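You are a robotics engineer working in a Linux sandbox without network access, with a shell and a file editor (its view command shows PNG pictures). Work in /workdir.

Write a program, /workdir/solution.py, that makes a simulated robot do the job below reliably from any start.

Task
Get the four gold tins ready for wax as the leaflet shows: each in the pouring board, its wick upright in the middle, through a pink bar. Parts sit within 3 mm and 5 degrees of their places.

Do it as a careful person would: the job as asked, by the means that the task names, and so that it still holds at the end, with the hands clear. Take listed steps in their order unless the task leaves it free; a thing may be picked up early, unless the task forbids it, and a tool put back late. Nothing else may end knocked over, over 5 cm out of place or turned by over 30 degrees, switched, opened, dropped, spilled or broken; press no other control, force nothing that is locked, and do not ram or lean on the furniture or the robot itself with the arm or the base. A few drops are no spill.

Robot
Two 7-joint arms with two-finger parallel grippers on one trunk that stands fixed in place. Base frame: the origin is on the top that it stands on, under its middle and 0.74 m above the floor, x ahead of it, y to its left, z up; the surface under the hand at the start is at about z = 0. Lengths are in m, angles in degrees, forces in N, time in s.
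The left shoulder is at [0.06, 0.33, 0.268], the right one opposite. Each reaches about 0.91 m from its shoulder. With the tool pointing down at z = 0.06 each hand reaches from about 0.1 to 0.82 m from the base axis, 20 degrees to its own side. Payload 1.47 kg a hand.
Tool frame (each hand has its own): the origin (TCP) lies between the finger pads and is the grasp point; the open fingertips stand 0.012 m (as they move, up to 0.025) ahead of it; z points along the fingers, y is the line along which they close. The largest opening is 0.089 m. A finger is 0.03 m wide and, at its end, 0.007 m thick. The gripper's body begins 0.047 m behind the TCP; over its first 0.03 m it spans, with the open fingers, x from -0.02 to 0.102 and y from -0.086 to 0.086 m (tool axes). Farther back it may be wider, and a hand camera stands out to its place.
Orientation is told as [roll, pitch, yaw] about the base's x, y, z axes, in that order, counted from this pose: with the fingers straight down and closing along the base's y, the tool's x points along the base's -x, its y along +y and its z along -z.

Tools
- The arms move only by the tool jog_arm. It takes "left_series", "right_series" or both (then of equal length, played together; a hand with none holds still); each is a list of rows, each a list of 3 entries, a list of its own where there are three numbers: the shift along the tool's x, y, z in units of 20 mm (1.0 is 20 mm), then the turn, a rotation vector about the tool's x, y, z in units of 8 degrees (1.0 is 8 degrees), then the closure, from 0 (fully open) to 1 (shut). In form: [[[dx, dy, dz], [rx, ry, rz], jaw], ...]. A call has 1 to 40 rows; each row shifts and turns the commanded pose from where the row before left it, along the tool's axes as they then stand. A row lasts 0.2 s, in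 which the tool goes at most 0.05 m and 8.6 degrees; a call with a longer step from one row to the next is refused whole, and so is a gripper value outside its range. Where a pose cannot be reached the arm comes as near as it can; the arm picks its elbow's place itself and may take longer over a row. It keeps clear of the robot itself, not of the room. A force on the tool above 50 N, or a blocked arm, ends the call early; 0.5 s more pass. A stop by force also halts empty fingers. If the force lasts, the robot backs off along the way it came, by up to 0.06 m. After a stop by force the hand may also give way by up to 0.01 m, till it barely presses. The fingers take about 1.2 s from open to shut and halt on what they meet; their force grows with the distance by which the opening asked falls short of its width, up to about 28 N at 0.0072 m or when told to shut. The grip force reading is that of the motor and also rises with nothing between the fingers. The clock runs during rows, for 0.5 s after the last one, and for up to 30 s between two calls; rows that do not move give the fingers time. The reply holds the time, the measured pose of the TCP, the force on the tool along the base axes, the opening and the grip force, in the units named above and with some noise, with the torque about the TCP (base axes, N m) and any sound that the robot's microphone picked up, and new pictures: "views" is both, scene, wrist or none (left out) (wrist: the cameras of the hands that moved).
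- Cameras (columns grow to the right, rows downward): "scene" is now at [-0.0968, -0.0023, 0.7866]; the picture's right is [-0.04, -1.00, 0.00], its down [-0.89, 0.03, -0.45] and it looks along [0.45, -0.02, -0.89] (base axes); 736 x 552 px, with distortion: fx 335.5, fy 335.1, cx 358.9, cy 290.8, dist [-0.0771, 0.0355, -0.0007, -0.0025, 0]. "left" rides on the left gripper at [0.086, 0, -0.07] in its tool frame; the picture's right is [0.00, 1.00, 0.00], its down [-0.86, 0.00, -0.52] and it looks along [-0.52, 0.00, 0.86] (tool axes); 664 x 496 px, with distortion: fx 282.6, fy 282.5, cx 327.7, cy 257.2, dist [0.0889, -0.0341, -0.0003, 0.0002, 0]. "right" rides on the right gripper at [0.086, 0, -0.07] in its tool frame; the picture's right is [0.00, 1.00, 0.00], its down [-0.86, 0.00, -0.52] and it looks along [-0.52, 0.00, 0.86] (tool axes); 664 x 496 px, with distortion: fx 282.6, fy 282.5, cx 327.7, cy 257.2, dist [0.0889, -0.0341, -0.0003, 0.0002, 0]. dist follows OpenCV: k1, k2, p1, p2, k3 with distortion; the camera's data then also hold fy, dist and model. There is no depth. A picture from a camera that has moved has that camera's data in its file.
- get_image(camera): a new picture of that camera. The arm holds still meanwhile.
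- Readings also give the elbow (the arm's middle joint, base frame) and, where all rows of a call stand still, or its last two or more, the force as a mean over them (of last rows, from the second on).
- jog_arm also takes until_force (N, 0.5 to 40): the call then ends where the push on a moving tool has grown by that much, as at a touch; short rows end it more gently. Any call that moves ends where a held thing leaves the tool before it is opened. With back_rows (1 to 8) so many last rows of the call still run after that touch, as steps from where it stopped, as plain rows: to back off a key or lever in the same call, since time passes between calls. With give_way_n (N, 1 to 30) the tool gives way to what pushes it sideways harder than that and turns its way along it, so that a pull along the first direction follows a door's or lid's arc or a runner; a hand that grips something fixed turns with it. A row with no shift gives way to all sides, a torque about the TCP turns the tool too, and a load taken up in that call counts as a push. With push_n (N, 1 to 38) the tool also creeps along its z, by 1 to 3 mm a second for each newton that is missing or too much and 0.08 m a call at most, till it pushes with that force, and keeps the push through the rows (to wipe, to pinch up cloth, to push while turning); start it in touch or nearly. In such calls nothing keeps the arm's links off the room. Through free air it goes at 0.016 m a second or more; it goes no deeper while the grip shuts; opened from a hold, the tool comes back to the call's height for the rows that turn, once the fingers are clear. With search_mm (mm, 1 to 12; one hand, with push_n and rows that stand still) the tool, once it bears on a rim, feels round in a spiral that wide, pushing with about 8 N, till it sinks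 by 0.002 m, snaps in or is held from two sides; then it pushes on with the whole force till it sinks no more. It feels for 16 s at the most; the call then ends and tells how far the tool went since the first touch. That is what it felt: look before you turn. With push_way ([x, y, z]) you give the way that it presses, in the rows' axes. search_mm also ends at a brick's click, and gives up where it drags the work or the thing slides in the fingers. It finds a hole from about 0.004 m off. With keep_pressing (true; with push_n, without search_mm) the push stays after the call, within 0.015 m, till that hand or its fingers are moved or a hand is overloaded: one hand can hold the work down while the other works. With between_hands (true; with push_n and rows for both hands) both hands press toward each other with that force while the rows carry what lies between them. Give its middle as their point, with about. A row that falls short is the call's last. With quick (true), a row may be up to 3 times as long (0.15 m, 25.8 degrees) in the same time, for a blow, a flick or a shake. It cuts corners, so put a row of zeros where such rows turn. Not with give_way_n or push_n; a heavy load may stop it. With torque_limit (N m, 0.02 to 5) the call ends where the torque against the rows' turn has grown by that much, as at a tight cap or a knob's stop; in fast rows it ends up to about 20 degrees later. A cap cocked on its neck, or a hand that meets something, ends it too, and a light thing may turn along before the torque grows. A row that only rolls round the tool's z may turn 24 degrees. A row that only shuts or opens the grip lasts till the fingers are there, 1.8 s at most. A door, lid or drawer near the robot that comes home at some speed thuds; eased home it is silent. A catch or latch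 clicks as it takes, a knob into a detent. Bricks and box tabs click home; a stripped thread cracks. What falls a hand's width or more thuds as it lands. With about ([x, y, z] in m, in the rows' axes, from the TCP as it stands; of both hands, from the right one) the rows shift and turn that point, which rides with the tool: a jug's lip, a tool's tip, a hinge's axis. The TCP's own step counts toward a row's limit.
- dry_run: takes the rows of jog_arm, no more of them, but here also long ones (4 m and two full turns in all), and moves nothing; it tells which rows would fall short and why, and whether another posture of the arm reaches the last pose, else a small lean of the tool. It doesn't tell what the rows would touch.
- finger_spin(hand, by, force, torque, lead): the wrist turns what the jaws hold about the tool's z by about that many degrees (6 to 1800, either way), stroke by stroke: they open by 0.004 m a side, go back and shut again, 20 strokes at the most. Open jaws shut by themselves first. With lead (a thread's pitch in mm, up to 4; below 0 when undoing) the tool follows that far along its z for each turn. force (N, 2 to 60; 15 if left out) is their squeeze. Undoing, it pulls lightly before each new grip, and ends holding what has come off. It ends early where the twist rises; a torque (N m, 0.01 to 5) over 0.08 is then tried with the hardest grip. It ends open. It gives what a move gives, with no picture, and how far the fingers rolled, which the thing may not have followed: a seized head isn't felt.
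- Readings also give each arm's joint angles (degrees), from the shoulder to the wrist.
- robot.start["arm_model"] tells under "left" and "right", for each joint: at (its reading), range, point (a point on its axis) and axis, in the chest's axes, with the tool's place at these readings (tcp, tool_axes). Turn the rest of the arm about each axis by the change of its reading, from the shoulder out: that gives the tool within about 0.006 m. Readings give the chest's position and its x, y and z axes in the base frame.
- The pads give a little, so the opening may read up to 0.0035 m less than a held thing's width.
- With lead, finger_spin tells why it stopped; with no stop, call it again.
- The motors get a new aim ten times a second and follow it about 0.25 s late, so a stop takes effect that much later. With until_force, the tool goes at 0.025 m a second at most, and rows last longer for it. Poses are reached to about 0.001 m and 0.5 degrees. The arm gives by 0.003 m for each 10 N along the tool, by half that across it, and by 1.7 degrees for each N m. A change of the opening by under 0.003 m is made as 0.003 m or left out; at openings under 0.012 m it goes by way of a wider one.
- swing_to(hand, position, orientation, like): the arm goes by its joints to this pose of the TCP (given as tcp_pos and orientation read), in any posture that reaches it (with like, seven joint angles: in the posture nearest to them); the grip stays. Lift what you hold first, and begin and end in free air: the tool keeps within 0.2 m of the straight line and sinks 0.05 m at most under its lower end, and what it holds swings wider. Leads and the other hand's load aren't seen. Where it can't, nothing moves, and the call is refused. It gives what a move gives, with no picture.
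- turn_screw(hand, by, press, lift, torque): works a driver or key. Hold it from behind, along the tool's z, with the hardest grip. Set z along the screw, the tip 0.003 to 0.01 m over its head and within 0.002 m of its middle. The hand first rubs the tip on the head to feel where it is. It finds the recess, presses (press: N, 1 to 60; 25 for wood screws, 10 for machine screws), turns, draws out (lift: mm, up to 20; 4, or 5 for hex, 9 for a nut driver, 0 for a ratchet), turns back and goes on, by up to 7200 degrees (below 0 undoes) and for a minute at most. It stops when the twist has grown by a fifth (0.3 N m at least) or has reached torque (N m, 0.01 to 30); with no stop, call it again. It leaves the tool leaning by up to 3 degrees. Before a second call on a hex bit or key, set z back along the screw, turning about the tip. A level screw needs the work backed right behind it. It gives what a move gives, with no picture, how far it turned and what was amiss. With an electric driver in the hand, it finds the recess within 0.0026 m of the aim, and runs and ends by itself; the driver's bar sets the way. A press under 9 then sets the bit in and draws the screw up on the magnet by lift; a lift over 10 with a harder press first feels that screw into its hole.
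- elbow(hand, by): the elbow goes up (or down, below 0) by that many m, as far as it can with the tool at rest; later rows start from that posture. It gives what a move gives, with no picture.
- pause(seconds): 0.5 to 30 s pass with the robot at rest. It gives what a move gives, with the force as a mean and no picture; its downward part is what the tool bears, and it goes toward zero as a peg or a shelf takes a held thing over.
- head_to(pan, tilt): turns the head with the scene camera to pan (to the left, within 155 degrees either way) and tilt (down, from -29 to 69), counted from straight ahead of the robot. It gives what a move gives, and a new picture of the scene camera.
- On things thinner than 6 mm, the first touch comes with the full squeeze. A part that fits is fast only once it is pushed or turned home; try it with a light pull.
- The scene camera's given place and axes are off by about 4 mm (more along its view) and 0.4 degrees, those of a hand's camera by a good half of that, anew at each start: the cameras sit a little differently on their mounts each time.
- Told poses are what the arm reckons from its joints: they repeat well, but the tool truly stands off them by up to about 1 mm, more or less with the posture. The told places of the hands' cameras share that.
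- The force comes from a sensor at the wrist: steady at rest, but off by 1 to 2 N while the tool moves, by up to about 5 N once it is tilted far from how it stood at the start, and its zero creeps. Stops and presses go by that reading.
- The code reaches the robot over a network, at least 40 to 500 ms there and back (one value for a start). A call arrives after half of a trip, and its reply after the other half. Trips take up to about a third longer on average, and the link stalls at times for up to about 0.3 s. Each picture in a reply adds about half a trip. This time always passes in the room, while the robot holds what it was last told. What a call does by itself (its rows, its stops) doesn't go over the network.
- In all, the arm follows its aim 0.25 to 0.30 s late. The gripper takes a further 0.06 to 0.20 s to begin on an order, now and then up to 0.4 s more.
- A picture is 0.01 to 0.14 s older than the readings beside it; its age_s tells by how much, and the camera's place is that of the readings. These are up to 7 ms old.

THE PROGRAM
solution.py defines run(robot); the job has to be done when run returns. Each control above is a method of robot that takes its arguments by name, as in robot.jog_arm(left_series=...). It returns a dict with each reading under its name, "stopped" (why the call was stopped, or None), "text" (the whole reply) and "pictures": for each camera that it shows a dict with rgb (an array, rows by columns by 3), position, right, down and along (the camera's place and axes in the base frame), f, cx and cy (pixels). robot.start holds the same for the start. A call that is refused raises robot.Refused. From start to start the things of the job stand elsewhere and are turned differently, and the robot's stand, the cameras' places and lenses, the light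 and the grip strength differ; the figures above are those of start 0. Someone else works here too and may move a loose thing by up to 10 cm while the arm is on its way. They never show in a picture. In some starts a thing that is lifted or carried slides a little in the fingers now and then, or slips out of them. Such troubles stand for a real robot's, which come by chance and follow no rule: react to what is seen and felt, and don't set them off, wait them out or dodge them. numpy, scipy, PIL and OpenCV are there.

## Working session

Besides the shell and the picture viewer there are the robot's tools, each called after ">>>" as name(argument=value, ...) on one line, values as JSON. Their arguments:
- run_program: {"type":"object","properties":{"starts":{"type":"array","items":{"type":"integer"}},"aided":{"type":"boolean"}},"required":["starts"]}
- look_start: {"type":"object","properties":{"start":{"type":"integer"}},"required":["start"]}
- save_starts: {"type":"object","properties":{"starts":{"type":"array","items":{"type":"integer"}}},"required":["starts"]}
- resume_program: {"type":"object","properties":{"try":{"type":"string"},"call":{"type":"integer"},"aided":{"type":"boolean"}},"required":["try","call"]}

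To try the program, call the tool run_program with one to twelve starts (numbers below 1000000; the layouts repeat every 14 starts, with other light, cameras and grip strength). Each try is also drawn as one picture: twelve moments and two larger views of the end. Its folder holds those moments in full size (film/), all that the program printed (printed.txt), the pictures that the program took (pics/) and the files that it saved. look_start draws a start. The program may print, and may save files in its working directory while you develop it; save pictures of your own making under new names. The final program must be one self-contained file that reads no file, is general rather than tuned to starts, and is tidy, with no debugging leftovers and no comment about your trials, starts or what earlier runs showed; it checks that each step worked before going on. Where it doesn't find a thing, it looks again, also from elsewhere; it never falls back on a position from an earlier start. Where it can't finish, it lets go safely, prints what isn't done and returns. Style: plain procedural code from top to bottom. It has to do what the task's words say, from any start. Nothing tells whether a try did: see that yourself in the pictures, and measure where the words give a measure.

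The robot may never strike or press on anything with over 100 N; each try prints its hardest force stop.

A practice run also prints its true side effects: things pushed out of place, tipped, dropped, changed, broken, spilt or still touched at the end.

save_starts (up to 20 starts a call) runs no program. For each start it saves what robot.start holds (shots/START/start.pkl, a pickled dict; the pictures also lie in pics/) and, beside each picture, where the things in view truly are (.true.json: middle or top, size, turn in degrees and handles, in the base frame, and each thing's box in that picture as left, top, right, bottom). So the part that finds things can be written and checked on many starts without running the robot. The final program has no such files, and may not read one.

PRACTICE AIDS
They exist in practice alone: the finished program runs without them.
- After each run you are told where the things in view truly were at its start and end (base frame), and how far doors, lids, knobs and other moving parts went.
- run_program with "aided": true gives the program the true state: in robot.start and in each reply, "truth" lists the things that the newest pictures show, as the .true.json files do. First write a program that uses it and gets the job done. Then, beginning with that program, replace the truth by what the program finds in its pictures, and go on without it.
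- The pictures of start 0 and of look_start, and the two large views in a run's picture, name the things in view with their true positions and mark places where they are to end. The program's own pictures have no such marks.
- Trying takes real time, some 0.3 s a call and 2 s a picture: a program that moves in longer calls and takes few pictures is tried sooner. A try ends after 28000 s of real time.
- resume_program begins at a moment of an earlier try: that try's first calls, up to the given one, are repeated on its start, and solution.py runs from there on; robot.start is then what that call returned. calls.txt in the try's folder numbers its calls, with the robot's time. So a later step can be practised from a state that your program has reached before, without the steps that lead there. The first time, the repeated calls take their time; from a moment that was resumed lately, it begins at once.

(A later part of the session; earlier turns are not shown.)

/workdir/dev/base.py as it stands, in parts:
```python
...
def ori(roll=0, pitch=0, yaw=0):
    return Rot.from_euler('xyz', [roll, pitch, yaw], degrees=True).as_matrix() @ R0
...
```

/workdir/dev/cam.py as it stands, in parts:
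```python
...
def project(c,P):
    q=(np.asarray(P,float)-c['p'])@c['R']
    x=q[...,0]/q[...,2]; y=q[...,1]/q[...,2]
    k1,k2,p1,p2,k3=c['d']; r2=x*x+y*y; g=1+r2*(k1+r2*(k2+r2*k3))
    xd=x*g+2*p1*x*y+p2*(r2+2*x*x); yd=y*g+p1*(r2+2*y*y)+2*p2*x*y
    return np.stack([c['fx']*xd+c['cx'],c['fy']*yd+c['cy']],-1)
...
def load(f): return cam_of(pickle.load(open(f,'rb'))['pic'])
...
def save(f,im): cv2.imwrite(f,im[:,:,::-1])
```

View /tmp/a.png

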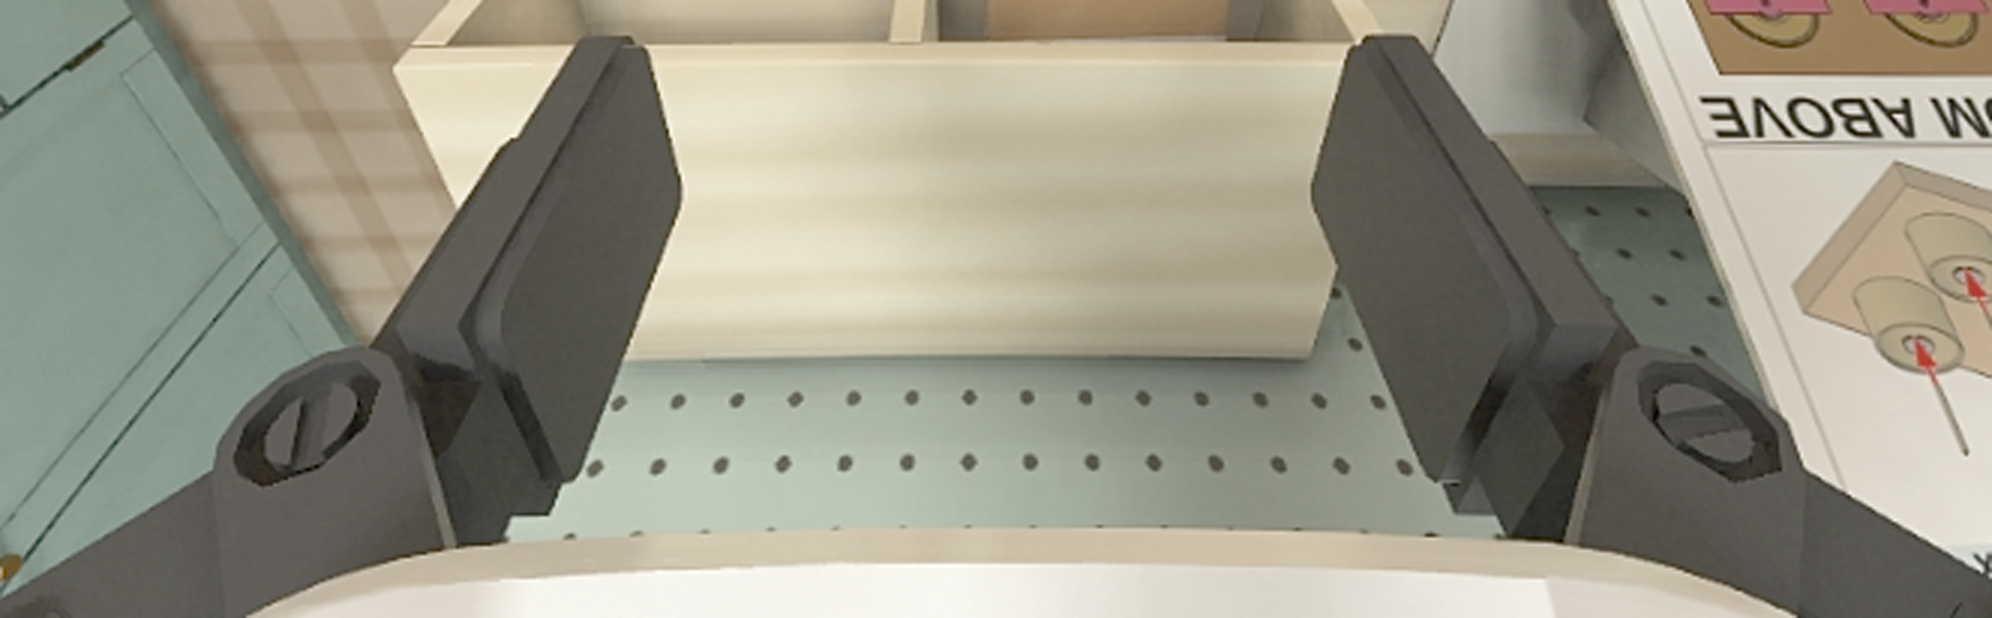

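View /workdir/runs/004_start0/film.png

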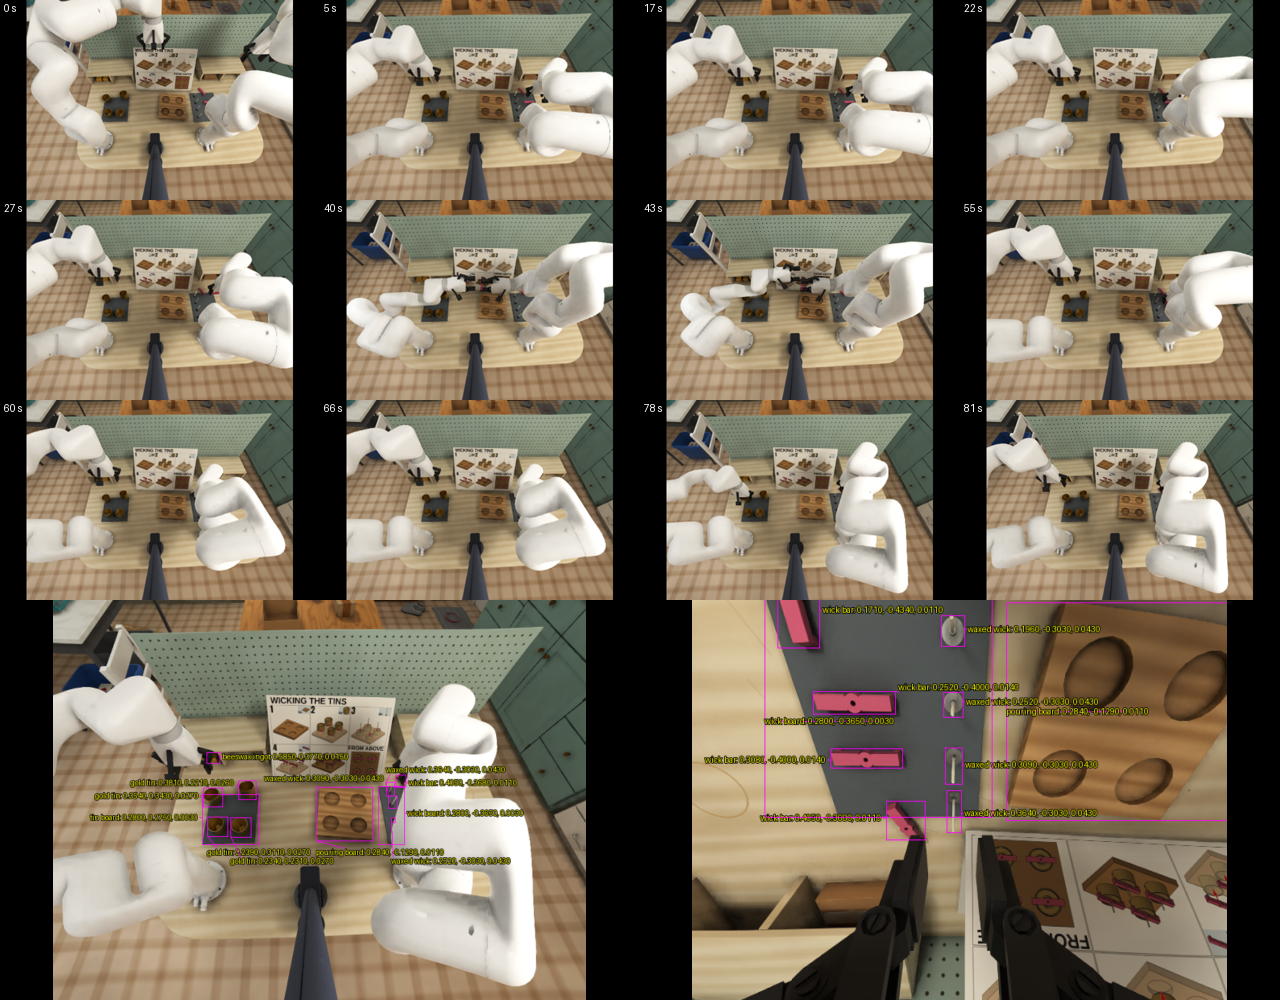

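```bash
cd /workdir; python3 -c "
import sys; sys.path.insert(0,'dev')
from cam import *
from base import *
np.set_printoptions(precision=4,suppress=True,linewidth=200)
for n in ('u1','u2','u3','u4'):
    c=load(f'runs/004_start0/{n}.pkl'); print(n,c['p'],c['R'][:,2])
c=load('runs/004_start0/u2.pkl'); c1=load('runs/004_start0/u1.pkl')
g=lambda im:(255*(im/255.)**0.6).astype(np.uint8)
# draw the planned hand hull of the right hand over the left camera's views
R=ori(90,0,0); p=np.array([0.33,-0.06,0.2])
out=[]
for cc in (c1,c,load('runs/004_start0/sc.pkl')):
    im=cv2.resize(g(cc['rgb']),None,fx=3,fy=3,interpolation=cv2.INTER_CUBIC)
    for lo,hi in [((0.060,-0.022,-0.098),(0.112,0.022,-0.056)),((-0.038,-0.052,-0.16),(0.038,0.052,-0.062)),((-0.02,-0.082,-0.09),(0.02,0.082,-0.025))]:
        V=np.array([[x,y,z] for x in (lo[0],hi[0]) for y in (lo[1],hi[1]) for z in (lo[2],hi[2])])
        uv=(project(cc,V@R.T+p)*3+1).astype(int)
        for i in range(8):
            for b in (1,2,4):
                if not i&b: cv2.line(im,tuple(uv[i]),tuple(uv[i|b]),(0,255,0),1)
    ce=(project(cc,p+R@[0.03,0,-0.07])*3).astype(int)
    im=cv2.copyMakeBorder(im,400,400,400,400,cv2.BORDER_CONSTANT)
    out.append(im[ce[1]:ce[1]+800,ce[0]+70:ce[0]+730])
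save('/tmp/a.png',np.hstack(out))
"
```

```text
u1 [0.2442 0.1915 0.22  ] [ 0.5121 -0.8589  0.0038]
u2 [0.2599 0.0716 0.1999] [ 0.5217 -0.8531 -0.0066]
u3 [0.3149 0.0706 0.2   ] [ 0.5197 -0.8544  0.001 ]
u4 [0.3351 0.0417 0.2   ] [ 0.5141 -0.8577  0.0003]
```

View /tmp/a.png

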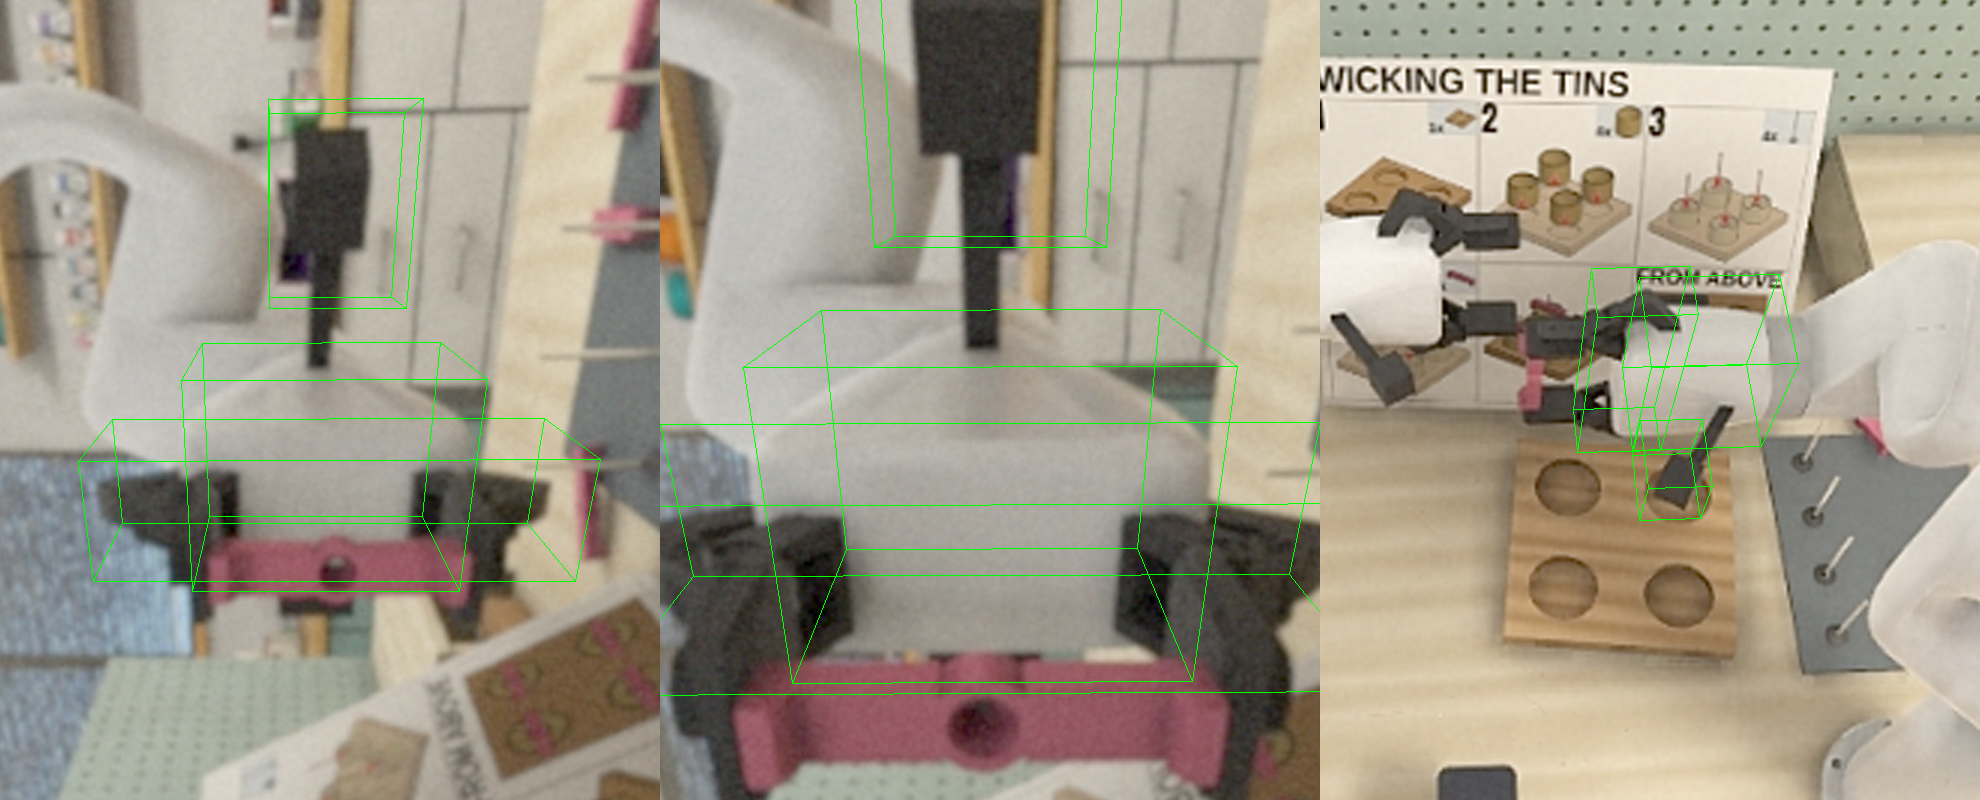

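```bash
cd /workdir; cat > dev/p1_motion.py <<'EOF'
import cv2
import numpy as np
from scipy.spatial.transform import Rotation

# ---------------------------------------------------------------- poses

UP = np.array([0.0, 0.0, 1.0])
DOWN = np.diag([-1.0, 1.0, -1.0])


def frame(position=(0, 0, 0), axes=None):
    pose = np.eye(4)
    pose[:3, 3] = position
    if axes is not None:
        pose[:3, :3] = axes
    return pose


def turn(vector):
    """The rotation matrix of a rotation vector in radians."""
    return cv2.Rodrigues(np.asarray(vector, float))[0]


def turn_of(axes):
    return Rotation.from_matrix(axes).as_rotvec()


def spin(degrees):
    return turn(UP * np.radians(degrees))


def place(pose, points):
    return np.asarray(points, float) @ pose[:3, :3].T + pose[:3, 3]


def shifted(pose, shift):
    return frame(pose[:3, 3] + shift, pose[:3, :3])


def unit(vectors):
    return vectors / np.maximum(np.linalg.norm(vectors, axis=-1, keepdims=True), 1e-12)


def lean_to(axis):
    """The shortest rotation vector that takes the vertical to this axis."""
    side = np.array([-axis[1], axis[0], 0.0])
    size = np.linalg.norm(side)
    return np.arctan2(size, axis[2]) * (side / size if size > 1e-9 else np.array([1.0, 0.0, 0.0]))


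def tilt_of(axis):
    return np.degrees(np.arccos(np.clip(axis[2], -1, 1)))


def heading(vector):
    return np.degrees(np.arctan2(vector[1], vector[0]))


def wrapped(angle, period=360.0):
    return (angle + period / 2) % period - period / 2


def distance(a, b):
    return float(np.linalg.norm(a[:3, 3] - b[:3, 3]))


def ring(radius, z, count):
    angle = np.arange(count) * 2 * np.pi / count
    return np.c_[radius * np.cos(angle), radius * np.sin(angle), np.full(count, z)]


def lattice(xs, ys, zs):
    return np.stack(np.meshgrid(xs, ys, zs, indexing="ij"), -1).reshape(-1, 3)


# ---------------------------------------------------------------- the arms

HANDS = ("left", "right")
SHOULDER = {"left": np.array([0.06, 0.33, 0.268]), "right": np.array([0.06, -0.33, 0.268])}
OPEN = 0.0888
FLANGE = 0.247
WRIST_OFFSET = 0.076
TRAVEL_Z = 0.19

state = {}


def tool_at(x, y, z, yaw, lean=(0, 0, 0)):
    return frame((x, y, z), turn(lean) @ spin(yaw) @ DOWN)


def measured(hand):
    reply = state["reply"]
    axes = Rotation.from_euler("xyz", reply[hand + "_orientation"], degrees=True).as_matrix()
    return frame(reply[hand + "_tcp_pos"], axes @ DOWN)


def opening(hand):
    return state["reply"][hand + "_gripper_width"]


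def tool_angles(hand, pose):
    """The tool's lean, the arm's bearing, and the tool's twist (0 to 360) counted from that bearing."""
    lean = lean_to(-pose[:3, 2])
    yaw = heading(-turn(-lean) @ pose[:3, 0])
    bearing = heading(pose[:3, 3] - FLANGE * pose[:3, 2] - SHOULDER[hand])
    return lean, bearing, (yaw - bearing) % 360


def wrist_reach(hand, pose):
    """How far the wrist joint is from the shoulder."""
    along = pose[:3, 2]
    out = pose[:3, 3] - FLANGE * along - SHOULDER[hand]
    return np.hypot(out @ along, np.linalg.norm(np.cross(out, along)) - WRIST_OFFSET)


def route(hand, start, goal):
    """Poses along a straight line, turning the way that the last joint allows."""
    lean0, bearing0, twist0 = tool_angles(hand, start)
    lean1, bearing1, twist1 = tool_angles(hand, goal)
    yaw0, yaw1 = bearing0 + twist0, bearing1 + twist1
    angle = abs(yaw1 - yaw0) + np.degrees(np.linalg.norm(lean1 - lean0))
    count = int(max(1, np.ceil(distance(start, goal) / 0.035), np.ceil(angle / 8.0)))
    poses = []
    for s in np.arange(1, count + 1) / count:
        position = start[:3, 3] + s * (goal[:3, 3] - start[:3, 3])
        poses.append(tool_at(*position, yaw0 + s * (yaw1 - yaw0), lean0 + s * (lean1 - lean0)))
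    return poses


def line(start, goal, step=0.03):
    """Poses along a straight line with the shortest turn."""
    rotation = turn_of(goal[:3, :3] @ start[:3, :3].T)
    count = int(max(1, np.ceil(distance(start, goal) / step), np.ceil(np.degrees(np.linalg.norm(rotation)) / 8.0)))
    return [frame(start[:3, 3] + s * (goal[:3, 3] - start[:3, 3]), turn(s * rotation) @ start[:3, :3])
            for s in np.arange(1, count + 1) / count]


def rows_for(hand, poses):
    rows, before = [], state["aim"][hand]
    for pose in poses:
        step = np.linalg.inv(before) @ pose
        rows.append([(step[:3, 3] / 0.02).tolist(), (np.degrees(turn_of(step[:3, :3])) / 8).tolist(), state["jaw"][hand]])
        before = pose
    return rows


def follow(hand, poses, **options):
    """Run the tool through these poses. Returns why it stopped short, or None."""
    for first in range(0, len(poses), 40):
        part = poses[first:first + 40]
        state["reply"] = state["robot"].jog_arm(**{hand + "_series": rows_for(hand, part)}, **options)
        now, stopped = measured(hand), state["reply"]["stopped"]
        miss = np.degrees(np.linalg.norm(turn_of(now[:3, :3].T @ part[-1][:3, :3])))
        if stopped or distance(now, part[-1]) > 0.004 or miss > 2:
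            state["aim"][hand] = now
            return stopped or "fell short"
        state["aim"][hand] = shifted(part[-1], 0.25 * (now[:3, 3] - part[-1][:3, 3]))
    return None


def slide(hand, goal, step=0.03, **options):
    return follow(hand, line(state["aim"][hand], goal, step), **options)


def set_jaw(hand, width):
    state["jaw"][hand] = float(np.clip(1 - width / OPEN, 0, 1))
    follow(hand, [state["aim"][hand]])


def reachable(hand, poses):
    """Whether the arm can run through these poses from where it is."""
    kept = poses[::-1][::int(np.ceil(len(poses) / 40))][::-1]
    try:
        reply = state["robot"].dry_run(**{hand + "_series": rows_for(hand, kept)})
    except state["robot"].Refused:
        return False
    return "fall short" not in reply["text"]
EOF
cat > dev/p3_plan.py <<'EOF'


# ---------------------------------------------------------------- the parts, each in its own frame (origin under its middle)

TIN_RADIUS, TIN_HEIGHT = 0.028, 0.042
WICK_HEIGHT, TAB_RADIUS, STEM_RADIUS = 0.073, 0.010, 0.0015
BAR_HALF, BAR_SIDE, BOSS_RADIUS, BAR_HEIGHT, FOOT_HEIGHT = 0.036, 0.007, 0.0085, 0.016, 0.006
BOARD_HALF, BOARD_TOP, POCKET_RADIUS, POCKET_FLOOR = 0.095, 0.022, 0.029, 0.012
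POCKETS = np.array([[0.048, 0.048], [0.048, -0.048], [-0.048, 0.048], [-0.048, -0.048]])
MAT_TOP = 0.006
SEATED_Z = {"tin": POCKET_FLOOR, "wick": POCKET_FLOOR + 0.002, "bar": POCKET_FLOOR + TIN_HEIGHT - FOOT_HEIGHT}

CLOUD = {
    "tin": np.vstack([ring(TIN_RADIUS, z, 24) for z in (0.002, 0.015, 0.029, TIN_HEIGHT)]),
    "wick": np.vstack([ring(TAB_RADIUS, 0.0005, 8), lattice([0], [0], np.linspace(0.005, WICK_HEIGHT, 14))]),
    "bar": lattice(np.linspace(-BAR_HALF, BAR_HALF, 11), [-BAR_SIDE, BAR_SIDE], [0, BAR_HEIGHT]),
    "board": lattice(np.linspace(-BOARD_HALF, BOARD_HALF, 20), np.linspace(-BOARD_HALF, BOARD_HALF, 20), [BOARD_TOP]),
}


def fingertip(width):
    """How far the fingertips stand ahead of the TCP at this opening."""
    return 0.012 + np.sqrt(0.055 ** 2 - (0.0355 - (OPEN - width) / 2) ** 2) - 0.042


def hand_boxes(narrow, wide):
    """Boxes (tool frame, one side of y) round the hand as it opens from narrow to wide."""
    tip = fingertip(narrow)
    return np.array([
        [[-0.015, narrow / 2, tip - 0.050], [0.015, wide / 2 + 0.009, tip]],
        [[-0.020, narrow / 2, -0.080], [0.020, wide / 2 + 0.028, tip - 0.042]],
        [[-0.020, narrow / 2, -0.090], [0.020, 0.060 + 0.3 * wide, tip - 0.056]],
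        [[-0.022, 0.0, -0.090], [0.022, 0.052, -0.047]],
        [[-0.040, 0.0, -0.160], [0.040, 0.052, -0.085]],
        [[-0.048, 0.0, -0.300], [0.048, 0.048, -0.160]],
        [[0.069, 0.0, -0.090], [0.103, 0.014, -0.052]],
        [[0.030, 0.0, -0.140], [0.090, 0.006, -0.075]]])


def box_corners(boxes):
    corners = np.vstack([lattice(box[:, 0], [-box[1, 1], box[1, 1]], box[:, 2]) for box in boxes])
    return corners


def cloud_gap(pose, boxes, cloud):
    """The least distance between the hand at this pose and a cloud of points."""
    local = (cloud - pose[:3, 3]) @ pose[:3, :3]
    local = local[np.abs(local[:, 1]) < 0.11]
    if not len(local):
        return 0.05
    local[:, 1] = np.abs(local[:, 1])
    outside = np.maximum(np.maximum(boxes[:, None, 0] - local, local - boxes[:, None, 1]), 0)
    return min(0.05, float(np.sqrt((outside ** 2).sum(-1).min())))


def room_gap(points):
    """The least distance of these points in front of the leaflet and the shelves beside it."""
    local = place(np.linalg.inv(state["leaflet"]), points)
    sheet = (0.51 * local[:, 2] - local[:, 0]) * 0.89
    sheet = np.maximum(sheet, np.maximum(np.abs(local[:, 1]) - 0.215, local[:, 2] - 0.27))
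    back = state["leaflet"][0, 3]
    shelves = np.maximum(back + 0.055 - points[:, 0], points[:, 2] - 0.12)
    return float(min(sheet.min(), shelves.min(), (back + 0.17 - points[:, 0]).min()))


def body_gap(points):
    """About how far these points are from the arms' bases and the head's post."""
    gaps = [np.hypot(points[:, 0] - 0.03, points[:, 1]).min() - 0.06]
    for shoulder in SHOULDER.values():
        radius = np.interp(points[:, 2], [0.12, 0.22], [0.065, 0.105])
        gaps.append((np.hypot(*(points[:, :2] - shoulder[:2]).T) - radius).min())
    return float(min(gaps))


def pose_cost(hand, pose, boxes, cloud, floor):
    """How awkward this tool pose is; infinite where the arm can't take it or the hand would touch something."""
    reach, twist = wrist_reach(hand, pose), tool_angles(hand, pose)[2]
    if not (0.145 < reach < 0.67 and 18 < twist < 342):
        return np.inf
    corners = place(pose, box_corners(boxes))
    room, body, low = room_gap(corners), body_gap(corners), corners[8:, 2].min() - floor
    if room < 0.008 or body < 0 or low < 0.004 or corners[:8, 2].min() < floor + 0.0009:
        return np.inf
    gap = cloud_gap(pose, boxes, cloud)
    if gap < 0.001:
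        return np.inf
    return ((tilt_of(-pose[:3, 2]) / 15) ** 2 + 4 * max(0, 1 - gap / 0.010) ** 2 * 3 + max(0, 1 - gap / 0.03)
            + 4 * max(0, 1 - room / 0.04) ** 2 + 8 * max(0, 1 - body / 0.04) ** 2 + 2 * max(0, 1 - low / 0.02)
            + (max(0, 0.185 - reach) / 0.018) ** 2 + (max(0, abs(twist - 180) - 125) / 25) ** 2)


def pinches(kind, pose):
    """Ways to pinch a part: closing axis, width, opening, aim point, reach past that point, and where the pads bear."""
    if kind == "bar":
        face = np.linspace(-BAR_SIDE, BAR_SIDE, 5), np.linspace(0.001, BAR_HEIGHT - 0.001, 5)
        middle = np.array([0, 0, BAR_HEIGHT / 2])
        ways = [(np.array([s, 0.0, 0.0]), 2 * BAR_HALF, OPEN, middle, 0.004, lattice([0], *face)) for s in (1, -1)]
        boss = lattice([0], [0], np.linspace(FOOT_HEIGHT, BAR_HEIGHT, 10))
        return ways + [(np.array([0.0, s, 0.0]), 2 * BOSS_RADIUS, 0.034, middle, 0.001, boss) for s in (1, -1)]
    standing = abs(pose[2, 2]) > 0.7
    axes = ring(1, 0, 24) if standing else unit(np.cross([[0, 0, 1], [0, 0, -1]], pose[2, :3]))
    if kind == "tin":
        z = 0.021 if not standing else 0.033 if pose[2, 2] > 0 else 0.009
        bearing = lattice([0], [0], np.linspace(z - 0.009, z + 0.009, 10))
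        return [(axis, 2 * TIN_RADIUS, 0.078, np.array([0, 0, z]), 0.014, bearing) for axis in axes]
    z = 0.062 if standing else 0.034
    bearing = lattice([0], [0], np.linspace(z - 0.011, z + 0.011, 10))
    return [(axis, 2 * STEM_RADIUS, 0.022, np.array([0, 0, z]), 0.011, bearing) for axis in axes]


def grips(kind, pose, floor, leans):
    """Tool poses round a part that lies at this pose, each with its width, opening and share of pad contact."""
    found = []
    for axis, width, wide, point, past, bearing in pinches(kind, pose):
        closing = pose[:3, :3] @ axis
        if abs(closing[2]) > 0.35:
            continue
        straight = unit(closing * closing[2] - UP)
        tip = fingertip(width)
        for lean in leans:
            along = turn(closing * np.radians(lean)) @ straight
            tool = frame(place(pose, point) + along * (past - tip), np.c_[np.cross(closing, along), closing, along])
            lowest = place(tool, lattice([-0.015, 0.015], [-wide / 2 - 0.007, wide / 2 + 0.007], [tip]))[:, 2].min()
            tool[2, 3] += max(0, floor + 0.0015 - lowest)
            pads = place(np.linalg.inv(tool) @ pose, bearing)
            share = np.mean((np.abs(pads[:, 0]) < 0.015) & (pads[:, 2] < tip))
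            if share >= 0.28:
                found.append({"tool": tool, "width": width, "wide": wide, "share": share})
    return found


def goals_like(kind, goal):
    """The poses that look the same as this goal."""
    return [goal @ frame(axes=spin(yaw)) for yaw in ((0, 180) if kind == "bar" else range(0, 360, 15))]


def release_opening(grip):
    return min(OPEN, grip["width"] + 0.012)


def best_release(hand, kind, grip, held, goals, cloud, floor):
    """The least awkward tool pose that brings the part, held like this, to one of the goals."""
    boxes = hand_boxes(grip["width"], release_opening(grip))
    tools = [goal @ np.linalg.inv(held) for goal in goals]
    costs = [pose_cost(hand, tool, boxes, cloud, floor) for tool in tools]
    best = int(np.argmin(costs))
    return costs[best], goals[best]


def way_to(hand, goal, start=None):
    """Poses from where the tool is to a goal in free air: up, across and down, keeping off the leaflet and the robot."""
    start = state["aim"][hand] if start is None else start
    high = [shifted(pose, UP * max(0, TRAVEL_Z - pose[2, 3])) for pose in (start, goal)]
    corners = box_corners(hand_boxes(OPEN, OPEN))
    across = route(hand, *high)
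    for pose in across[:-1]:
        for _ in range(40):
            points = place(pose, corners)
            if room_gap(points) < 0.02:
                pose[0, 3] -= 0.004
            elif wrist_reach(hand, pose) < 0.17 or body_gap(points) < 0.03:
                pose[:2, 3] += 0.004 * unit(pose[:2, 3] - SHOULDER[hand][:2])
            else:
                break
    poses = []
    for pose in [high[0]] + across + [goal]:
        before = poses[-1] if poses else start
        if not np.allclose(before, pose, atol=1e-4):
            poses += line(before, pose, 0.04)
    return poses


def travel(hand, goal):
    return follow(hand, way_to(hand, goal))
EOF
cat > dev/e3.py <<'EOF'

import pickle, time
NAMES={'gold tin':'tin','waxed wick':'wick','wick bar':'bar','pouring board':'board'}
def snap(cam,tag):
    r=state['robot'].get_image(camera=cam)
    state['n']=state.get('n',0)+1
    pickle.dump(dict(pic=r['pictures'][cam],cam=cam,truth=r.get('truth'),read={k:v for k,v in state['reply'].items() if k not in ('pictures','truth')}),open('%03d_%s_%s.pkl'%(state['n'],cam,tag),'wb'))
    return r['truth']
def true_things(tr):
    out=[]
    for t in tr:
        if t['name'] in NAMES:
            k=NAMES[t['name']]
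            R=spin(t['yaw'])
            if k=='bar' and t['tilt']>60: R=R@turn([np.radians(t['tilt']),0,0])
            out.append(dict(kind=k,pose=frame(np.array(t['centre'])-R@[0,0,t['size'][2]/2],R),tilt=t['tilt'],c=t['centre'],yaw=t['yaw']))
        if t['name']=='wick leaflet':
            state['leaflet']=frame([t['centre'][0]-0.0965,t['centre'][1],0],spin(t['yaw']+90))
    return out
def cloud_of(things,but=None):
    return np.vstack([place(t['pose'],CLOUD[t['kind']]) for t in things if t is not but])
def nearest(things,kind,pose):
    c=[t for t in things if t['kind']==kind]
    return min(c,key=lambda t:distance(t['pose'],pose)) if c else None
def rel(hand,t): 
    return np.round(place(np.linalg.inv(measured(hand)),t['c'])*1000).tolist(),t['tilt'],t['yaw']
def say(*a): print('%.0f'%state['reply']['clock'],*a)
def run(robot):
    state.update(robot=robot,reply=robot.start,jaw={h:0.0 for h in HANDS})
    state['aim']={h:measured(h) for h in HANDS}
    things=true_things(robot.start['truth'])
    board=nearest(things,'board',np.eye(4)); bx,by=board['pose'][:2,3]
    PARK={'left':tool_at(0.25,0.70,0.30,150),'right':tool_at(0.25,-0.70,0.30,60)}
    say(travel('right',PARK['right']))
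    for h in HANDS:
        for yaw,z,lean in ((30,0.22,0),(90,0.15,0),(180,0.2,0),(270,0.15,0),(150,0.12,20),(120,0.25,-15)):
            if h=='right' and yaw==30: yaw=330
            g=tool_at(bx,by,z,yaw,spin(yaw)@[0,np.radians(lean),0])
            g=shifted(g,spin(yaw)@[0.02,0,0])
            say(h,'cal',yaw,travel(h,g),state['reply'][h+'_joint angles']); snap(h,'cal')
        travel(h,PARK[h]); snap(h,'park')
    snap('scene','all')
    for kind,hand in (('tin','left'),('wick','right'),('bar','right')):
        for i,pk in enumerate(POCKETS[[1,0,3,2]]):
            view=tool_at(0.30,0.22,0.27,80) if kind=='tin' else tool_at(0.32,-0.45,0.27,90)
            say('survey',travel(hand,view)); seen=true_things(snap(hand,'survey'))
            for t in seen:
                o=nearest(things,t['kind'],t['pose'])
                if o is None or distance(o['pose'],t['pose'])>0.003 and t['kind']!='board':
                    if sum(x['kind']==t['kind'] for x in things)<4: things.append(t)
                    else: say('   CHANGED',t['kind'],t['c'],t['tilt']); o.update(t)
            bp=board['pose']@frame(axes=spin(-90*round(board['yaw']/90)))
            goal=bp@frame([pk[0],pk[1],SEATED_Z[kind]],spin(90))
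            free=[t for t in things if t['kind']==kind and not t.get('done') and t['tilt']<30]
            if not free: continue
            t=min(free,key=lambda t:t['pose'][0,3])
            cloud=cloud_of(things,t); t0=time.time()
            near=cloud[np.hypot(*(cloud[:,:2]-t['pose'][:2,3]).T)<0.16]; near2=cloud[np.hypot(*(cloud[:,:2]-goal[:2,3]).T)<0.16]
            opts=[]
            for g in grips(kind,t['pose'],0.006,range(-60,61,10)):
                g['cost']=pose_cost(hand,g['tool'],hand_boxes(g['width'],g['wide']),near,0.006)+3*(1-g['share'])
                if np.isfinite(g['cost']): opts.append(g)
            opts.sort(key=lambda g:g['cost']); opts=opts[:20]
            for g in opts:
                c,g['goal']=best_release(hand,kind,g,np.linalg.inv(g['tool'])@t['pose'],goals_like(kind,goal),near2,BOARD_TOP); g['cost']+=c
            opts=sorted([g for g in opts if np.isfinite(g['cost'])],key=lambda g:g['cost'])
            say(kind,t['c'],t['tilt'],'options',len(opts),round(time.time()-t0,1))
            for g in opts:
                hover=shifted(g['tool'],UP*0.06)
                ok=reachable(hand,way_to(hand,hover)+line(hover,g['tool']))
                le,be,tw=tool_angles(hand,g['tool'])
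                say('  try',ok,'cost %.1f w %.3f lean %.0f twist %.0f reach %.3f body %.3f'%(g['cost'],g['width'],tilt_of(-g['tool'][:3,2]),tw,wrist_reach(hand,g['tool']),body_gap(place(g['tool'],box_corners(hand_boxes(g['width'],g['wide']))))))
                if ok: break
            else:
                say('  NO WAY'); t['done']=True; continue
            state['jaw'][hand]=1-g['wide']/OPEN
            say('  hover',travel(hand,hover),state['reply'][hand+'_joint angles'])
            n=nearest(true_things(snap(hand,'hover_'+kind)),kind,t['pose'])
            if n is None or distance(n['pose'],t['pose'])>0.003: say('  MOVED',n and n['c']); continue
            say('  down',slide(hand,g['tool']),state['reply'][hand+'_joint angles'])
            n=nearest(true_things(snap(hand,'at_'+kind)),kind,t['pose'])
            if n is None or distance(n['pose'],t['pose'])>0.003: say('  MOVED late',n and n['c'])
            set_jaw(hand,0 if kind=='wick' else g['width']-0.008)
            n=nearest(true_things(snap(hand,'grip_'+kind)),kind,t['pose']); say('  grip',opening(hand),state['reply'][hand+'_grip_force'],n and rel(hand,n))
            held=np.linalg.inv(g['tool'])@t['pose']
            put=g['goal']@np.linalg.inv(held); over=shifted(put,UP*(0.06 if kind!='bar' else 0.06))
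            s=travel(hand,over)
            n=nearest(true_things(snap(hand,'over_'+kind)),kind,measured(hand)@held); say('  over',s,opening(hand),n and rel(hand,n),state['reply'][hand+'_joint angles'])
            if s:
                say('  LOST',state['reply']['text'].split('\n')[:3],[l for l in state['reply']['text'].split('\n') if 'sound' in l or 'hear' in l])
                set_jaw(hand,OPEN); snap(hand,'lost'); travel(hand,PARK[hand]); say([(x['kind'],x['c'],x['tilt']) for x in true_things(snap('scene','lost')) if x['kind']==kind]); t['done']=True; continue
            nb=nearest(true_things(snap('scene','over')),'board',np.eye(4))
            if nb and distance(nb['pose'],board['pose'])>0.002: say('  BOARD MOVED',nb['c'],nb['yaw'])
            s=slide(hand,shifted(put,UP*0.02))
            s=slide(hand,shifted(put,-UP*(0.004 if kind!='wick' else 0.003)),0.005,until_force=3)
            n=nearest(true_things(snap(hand,'put_'+kind)),kind,g['goal']); say('  put',s,np.round((measured(hand)-put)[:3,3]*1000,1),state['reply'][hand+'_wrist_force'],n and rel(hand,n))
            set_jaw(hand,release_opening(g))
            slide(hand,over); state['jaw'][hand]=0.0
            n=nearest(true_things(snap(hand,'done_'+kind)),kind,g['goal']); say('  done',n and (n['c'],n['tilt'],n['yaw']),np.round(goal[:3,3],4))
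            t.update(n); t['done']=True
        say(travel(hand,tool_at(bx+0.0,by+(-0.02 if hand=='right' else 0.02),0.22,100 if hand=='right' else 20))); snap(hand,'check_'+kind)
        if kind!='wick': travel(hand,PARK[hand])
    snap('scene','end')
EOF
cat dev/p1_motion.py dev/p3_plan.py dev/e3.py > solution.py
```

```text
(no output)
```

>>> run_program(starts=[0], aided=true)

```text
start 0: the program ran to its end; ended at 381 s after 243 calls; force stops 0; side effects: none; picture: runs/005_start0/film.png
truly, at the start (base frame, m): pouring board middle [0.284, -0.129, 0.011], turned -96.0 degrees; gold tin middle [0.239, 0.311, 0.027], turned 89.0 degrees; waxed wick middle [0.196, -0.303, 0.043], turned -90.0 degrees; gold tin middle [0.353, 0.343, 0.027], turned -50.0 degrees; waxed wick middle [0.252, -0.303, 0.043], turned -90.0 degrees; wick bar middle [0.252, -0.4, 0.014], turned -90.0 degrees; gold tin middle [0.234, 0.231, 0.027], turned -90.0 degrees; waxed wick middle [0.308, -0.303, 0.043], turned -90.0 degrees; wick bar middle [0.308, -0.4, 0.014], turned -90.0 degrees; gold tin middle [0.381, 0.221, 0.026], turned -100.0 degrees; waxed wick middle [0.364, -0.303, 0.043], turned -90.0 degrees; wick bar middle [0.405, -0.368, 0.011], turned -154.0 degrees; wick leaflet middle [0.526, -0.082, 0.133], turned -93.0 degrees; wick board middle [0.28, -0.365, 0.003], turned -90.0 degrees; kraft card bundle middle [0.6, -0.46, 0.017], turned -88.0 degrees
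truly, at the end (base frame, m): pouring board middle [0.284, -0.129, 0.011], turned -96.0 degrees; gold tin middle [0.231, -0.172, 0.033], turned -37.0 degrees; waxed wick middle [0.327, -0.183, 0.053], turned 156.0 degrees; wick bar middle [0.327, -0.182, 0.056], turned 83.0 degrees; gold tin middle [0.241, -0.076, 0.033], turned 84.0 degrees; waxed wick middle [0.338, -0.086, 0.049], turned 170.0 degrees; wick bar middle [0.337, -0.086, 0.03], turned 87.0 degrees; gold tin middle [0.327, -0.182, 0.033], turned -126.0 degrees; waxed wick middle [0.231, -0.171, 0.053], turned 48.0 degrees; wick bar middle [0.231, -0.171, 0.056], turned -96.0 degrees; gold tin middle [0.381, 0.221, 0.026], turned -100.0 degrees; waxed wick middle [0.241, -0.076, 0.053], turned 60.0 degrees; wick bar middle [0.242, -0.076, 0.056], turned 84.0 degrees; wick board middle [0.28, -0.365, 0.003], turned -90.0 degrees
None [-30.2, -26.4, -33.6, 176.8, -7.5, 44.1, 33.3]
280   grip 0.0725 27.6 ([1.0, -1.0, 19.0], 5, 4.0)
285   over None 0.0725 ([1.0, 0.0, 19.0], 5, 83.0) [12.3, -9.3, 9.7, 141.8, 11.8, 65.9, 21.1]
288   put stopped in row 5 (right hand): the force on the tool changed by as much as was asked; the commanded pose now lies on the row's line, as far along as the tool got [-0.1 -0.7  1.7] [0.2, -0.3, 0.1] ([1.0, -0.0, 18.0], 4, 83.0)
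292   done ([0.327, -0.182, 0.056], 0, 83.0) [ 0.3267 -0.1818  0.048 ]
296 survey None
296 bar [0.252, -0.4, 0.014] 0 options 14 0.0
296   try True cost 3.0 w 0.072 lean 10 twist 196 reach 0.173 body 0.082
300   hover None [1.1, -35.2, -21.0, 170.0, -18.0, 54.6, -3.5]
302   down None [1.6, -19.1, -24.0, 172.9, -19.5, 35.5, -3.7]
304   grip 0.072 27.4 ([-0.0, 0.0, 15.0], 0, -90.0)
312   over None 0.072 ([-1.0, 0.0, 14.0], 0, 84.0) [66.1, -16.0, -21.9, 151.9, -22.1, 38.4, -112.7]
315   put None [-0.4  0.1 -3.6] [0.2, -0.1, 0.2] ([-0.0, 0.0, 14.0], 0, 84.0)
318   done ([0.337, -0.086, 0.03], 0, 87.0) [ 0.3368 -0.0863  0.048 ]
326 survey None
326 bar [0.308, -0.4, 0.014] 0 options 5 0.0
326   try True cost 3.1 w 0.072 lean 10 twist 193 reach 0.227 body 0.138
331   hover None [6.5, -20.8, -21.8, 160.4, -12.9, 49.4, -4.5]
332   down None [8.0, -7.5, -23.7, 162.9, -10.0, 33.9, -6.8]
335   grip 0.072 27.3 ([-0.0, -0.0, 14.0], 0, -90.0)
338   over None 0.072 ([-0.0, 0.0, 14.0], 0, -96.0) [24.3, -35.8, 12.8, 163.8, 16.1, 60.0, 30.8]
342   put stopped in row 5 (right hand): the force on the tool changed by as much as was asked; the commanded pose now lies on the row's line, as far along as the tool got [0.3 0.2 0.4] [0.3, -0.1, 0.9] ([-1.0, -1.0, 14.0], 0, -96.0)
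345   done ([0.231, -0.171, 0.056], 0, -96.0) [ 0.2312 -0.1717  0.048 ]
348 survey None
348 bar [0.405, -0.368, 0.011] 5 options 2 0.0
348   try True cost 12.7 w 0.017 lean 0 twist 32 reach 0.271 body 0.176
353   hover None [-29.0, -10.6, 23.4, 152.1, 7.1, 38.2, 142.2]
354   down None [-30.5, 1.1, 24.0, 154.1, -0.7, 25.1, 147.9]
356   grip 0.0168 20.9 ([-0.0, -1.0, 24.0], 5, -154.0)
364   over None 0.0168 ([1.0, 0.0, 24.0], 5, 84.0) [45.4, -24.5, 8.9, 155.8, 5.2, 48.3, -33.8]
368   put stopped in row 5 (right hand): the force on the tool changed by as much as was asked; the commanded pose now lies on the row's line, as far along as the tool got [ 0.4  0.8 -0.5] [0.0, -0.2, 1.1] ([0.0, 0.0, 24.0], 0, 84.0)
370   done ([0.242, -0.076, 0.056], 0, 84.0) [ 0.2413 -0.0762  0.048 ]
376 None
```

```bash
cd /workdir/runs/005_start0; sed 's/stopped in row.*got/TOUCH/' printed.txt | cut -c1-220 | head -110
```

```text
2 None
5 left cal 30 None [36.8, 9.0, 26.5, 108.5, -4.4, 63.7, -85.0]
8 left cal 90 None [40.5, 10.2, 23.3, 118.7, -4.9, 52.1, -23.4]
11 left cal 180 None [46.9, 8.1, 20.1, 112.5, -3.2, 59.9, 68.6]
15 left cal 270 None [53.5, 16.0, 12.3, 110.3, -3.9, 54.1, 157.7]
20 left cal 150 None [49.3, 6.1, 18.4, 134.4, -31.5, 27.3, 63.8]
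23 left cal 120 None [49.7, 16.4, 16.4, 91.5, -2.9, 87.6, 6.3]
37 right cal 330 None [31.4, -31.6, 6.1, 147.3, 3.7, 64.4, -115.2]
49 right cal 90 None [-18.1, -47.3, 59.4, 151.1, 43.9, 65.6, 99.1]
52 right cal 180 None [5.1, -43.5, 34.7, 152.2, 25.3, 67.9, 21.8]
56 right cal 270 None [24.1, -31.9, 15.2, 158.8, 10.0, 52.6, -59.0]
62 right cal 150 None [-2.2, -52.2, 66.9, 160.8, 36.0, 49.6, 59.4]
65 right cal 120 None [-10.1, -44.5, 34.7, 143.8, 38.4, 82.0, 67.6]
73 survey None
73 tin [0.234, 0.231, 0.027] 0 options 20 0.3
73   try True cost 3.6 w 0.056 lean 10 twist 155 reach 0.168 body 0.062
77   hover None [41.0, -39.6, -7.9, 170.0, -10.8, 59.1, -18.5]
78   down None [40.0, -25.6, -8.6, 174.1, -12.8, 41.1, -17.3]
81   grip 0.0557 27.2 ([3.0, 0.0, 20.0], 0, -90.0)
86   over None 0.0557 ([3.0, -0.0, 20.0], 0, -126.0) [60.1, 34.0, 5.6, 87.8, -8.7, 67.1, -27.1]
89   put TOUCH [-0.4  0.3  0.3] [-0.2, 0.5, 0.0] ([4.0, 0.0, 19.0], 0, -126.0)
92   done ([0.326, -0.183, 0.033], 0, -126.0) [ 0.3267 -0.1818  0.012 ]
96 survey None
96 tin [0.239, 0.311, 0.027] 0 options 20 0.3
96   try True cost 5.8 w 0.056 lean 10 twist 184 reach 0.153 body 0.062
101   hover None [8.0, -44.5, -3.0, 172.6, -1.8, 61.8, 5.9]
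101   MOVED [0.255, 0.252, 0.027]
106 survey None
106    CHANGED tin [0.261, 0.231, 0.027] 0
106 tin [0.261, 0.231, 0.027] 0 options 20 0.3
106   try True cost 2.7 w 0.056 lean 10 twist 152 reach 0.190 body 0.083
110   hover None [30.9, -32.9, -0.3, 166.6, -6.5, 55.3, -25.2]
112   down None [29.6, -19.8, 0.2, 170.2, -8.5, 38.5, -23.2]
114   grip 0.0557 26.8 ([3.0, 0.0, 20.0], 0, 90.0)
120   over None 0.0557 ([3.0, 1.0, 20.0], 1, -36.0) [62.3, 17.7, 12.8, 116.1, -19.5, 44.6, -97.9]
123   put TOUCH [-0.  -0.1  0.6] [-0.2, -0.5, 0.3] ([2.0, -0.0, 20.0], 0, -36.0)
126   done ([0.231, -0.172, 0.033], 0, -37.0) [ 0.2312 -0.1717  0.012 ]
130 survey None
130 tin [0.353, 0.343, 0.027] 0 options 20 0.3
130   try True cost 0.8 w 0.056 lean 0 twist 217 reach 0.219 body 0.121
136   hover None [-8.3, -23.2, 6.3, 161.4, 3.5, 42.1, 34.9]
137   down None [-8.9, -10.8, 7.1, 164.3, 2.6, 26.8, 35.6]
140   grip 0.0559 27.5 ([0.0, -0.0, 20.0], 0, -50.0)
148   over None 0.0559 ([1.0, -0.0, 19.0], 0, 84.0) [54.6, 4.8, 11.1, 132.0, -0.9, 43.1, -119.4]
152   put TOUCH [-0.3  0.   0. ] [0.1, -0.1, 0.5] ([-0.0, 0.0, 20.0], 0, 84.0)
154   done ([0.24, -0.076, 0.033], 0, 84.0) [ 0.2413 -0.0762  0.012 ]
157 None
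165 survey None
165 wick [0.196, -0.303, 0.043] 0 options 20 0.3
165   try True cost 5.0 w 0.003 lean 20 twist 182 reach 0.172 body 0.052
170   hover None [7.8, -46.5, 4.8, 167.4, 2.1, 79.4, -5.2]
172   down None [7.7, -37.1, 5.5, 173.6, 2.6, 63.9, -4.9]
174   grip 0.0029 24.1 ([10.0, -0.0, 36.0], 0, -90.0)
179   over None 0.0029 ([9.0, -0.0, 37.0], 0, 158.0) [-11.4, -37.7, 29.5, 162.1, 46.4, 54.5, 81.0]
183   put TOUCH [ 0.7 -0.1  1.5] [-0.1, -0.1, 1.2] ([9.0, 0.0, 36.0], 0, 157.0)
185   done ([0.327, -0.183, 0.053], 0, 156.0) [ 0.3267 -0.1818  0.014 ]
189 survey None
189 wick [0.252, -0.303, 0.043] 0 options 20 0.3
189   try True cost 1.0 w 0.003 lean 10 twist 186 reach 0.178 body 0.072
195   hover None [6.9, -44.4, 2.2, 166.4, 0.7, 67.9, -7.0]
196   down None [6.8, -35.0, 2.5, 172.3, 0.8, 52.7, -6.7]
198   grip 0.0029 24.9 ([5.0, -0.0, 39.0], 0, -93.0)
203   over None 0.0029 ([5.0, -0.0, 40.0], 0, 171.0) [-6.9, -21.9, 43.3, 147.7, 32.3, 48.6, 94.3]
206   put TOUCH [ 1.   0.4 -1.1] [0.0, -0.1, 0.5] ([5.0, -0.0, 39.0], 0, 171.0)
209   done ([0.338, -0.086, 0.049], 0, 170.0) [ 0.3368 -0.0863  0.014 ]
213 survey None
213 wick [0.308, -0.303, 0.043] 0 options 20 0.3
213   try True cost 1.5 w 0.003 lean 0 twist 189 reach 0.184 body 0.094
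218   hover None [9.0, -40.3, -3.2, 165.9, -2.3, 54.8, -7.1]
219   down None [8.9, -29.8, -3.5, 171.1, -2.5, 39.0, -7.2]
221   grip 0.0029 24.7 ([1.0, 0.0, 39.0], 0, -95.0)
229   over None 0.0029 ([1.0, -0.0, 40.0], 0, 48.0) [57.4, -47.6, -15.7, 167.2, -13.1, 60.1, -105.4]
233   put TOUCH [0.8 0.1 2.3] [0.0, -0.2, 1.0] ([1.0, 0.0, 39.0], 0, 48.0)
235   done ([0.231, -0.171, 0.053], 0, 48.0) [ 0.2312 -0.1717  0.014 ]
243 survey None
243 wick [0.364, -0.303, 0.043] 0 options 20 0.3
243   try True cost 0.9 w 0.003 lean 0 twist 115 reach 0.237 body 0.137
246   hover None [-14.4, -27.3, 20.0, 156.6, 11.9, 50.1, 55.3]
248   down None [-15.4, -17.3, 22.3, 160.7, 11.2, 36.0, 56.5]
249   grip 0.0029 24.5 ([0.0, -1.0, 39.0], 0, -84.0)
257   over None 0.0029 ([0.0, -0.0, 40.0], 0, 60.0) [36.9, -26.8, 17.8, 155.1, 10.3, 50.9, -37.9]
260   put TOUCH [-0.3  0.1  2.6] [0.0, -0.1, 1.2] ([0.0, -0.0, 39.0], 1, 60.0)
263   done ([0.241, -0.076, 0.053], 0, 60.0) [ 0.2413 -0.0762  0.014 ]
269 None
272 survey None
272 bar [0.171, -0.434, 0.011] 5 options 6 0.0
272   try True cost 11.0 w 0.072 lean 20 twist 153 reach 0.154 body 0.042
276   hover None [-34.5, -43.0, -28.0, 173.5, -8.8, 63.5, 38.1]
278   down None [-30.2, -26.4, -33.6, 176.8, -7.5, 44.1, 33.3]
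280   grip 0.0725 27.6 ([1.0, -1.0, 19.0], 5, 4.0)
285   over None 0.0725 ([1.0, 0.0, 19.0], 5, 83.0) [12.3, -9.3, 9.7, 141.8, 11.8, 65.9, 21.1]
288   put TOUCH [-0.1 -0.7  1.7] [0.2, -0.3, 0.1] ([1.0, -0.0, 18.0], 4, 83.0)
292   done ([0.327, -0.182, 0.056], 0, 83.0) [ 0.3267 -0.1818  0.048 ]
296 survey None
296 bar [0.252, -0.4, 0.014] 0 options 14 0.0
296   try True cost 3.0 w 0.072 lean 10 twist 196 reach 0.173 body 0.082
300   hover None [1.1, -35.2, -21.0, 170.0, -18.0, 54.6, -3.5]
302   down None [1.6, -19.1, -24.0, 172.9, -19.5, 35.5, -3.7]
304   grip 0.072 27.4 ([-0.0, 0.0, 15.0], 0, -90.0)
312   over None 0.072 ([-1.0, 0.0, 14.0], 0, 84.0) [66.1, -16.0, -21.9, 151.9, -22.1, 38.4, -112.7]
315   put None [-0.4  0.1 -3.6] [0.2, -0.1, 0.2] ([-0.0, 0.0, 14.0], 0, 84.0)
318   done ([0.337, -0.086, 0.03], 0, 87.0) [ 0.3368 -0.0863  0.048 ]
326 survey None
326 bar [0.308, -0.4, 0.014] 0 options 5 0.0
326   try True cost 3.1 w 0.072 lean 10 twist 193 reach 0.227 body 0.138
331   hover None [6.5, -20.8, -21.8, 160.4, -12.9, 49.4, -4.5]
332   down None [8.0, -7.5, -23.7, 162.9, -10.0, 33.9, -6.8]
335   grip 0.072 27.3 ([-0.0, -0.0, 14.0], 0, -90.0)
338   over None 0.072 ([-0.0, 0.0, 14.0], 0, -96.0) [24.3, -35.8, 12.8, 163.8, 16.1, 60.0, 30.8]
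342   put TOUCH [0.3 0.2 0.4] [0.3, -0.1, 0.9] ([-1.0, -1.0, 14.0], 0, -96.0)
```

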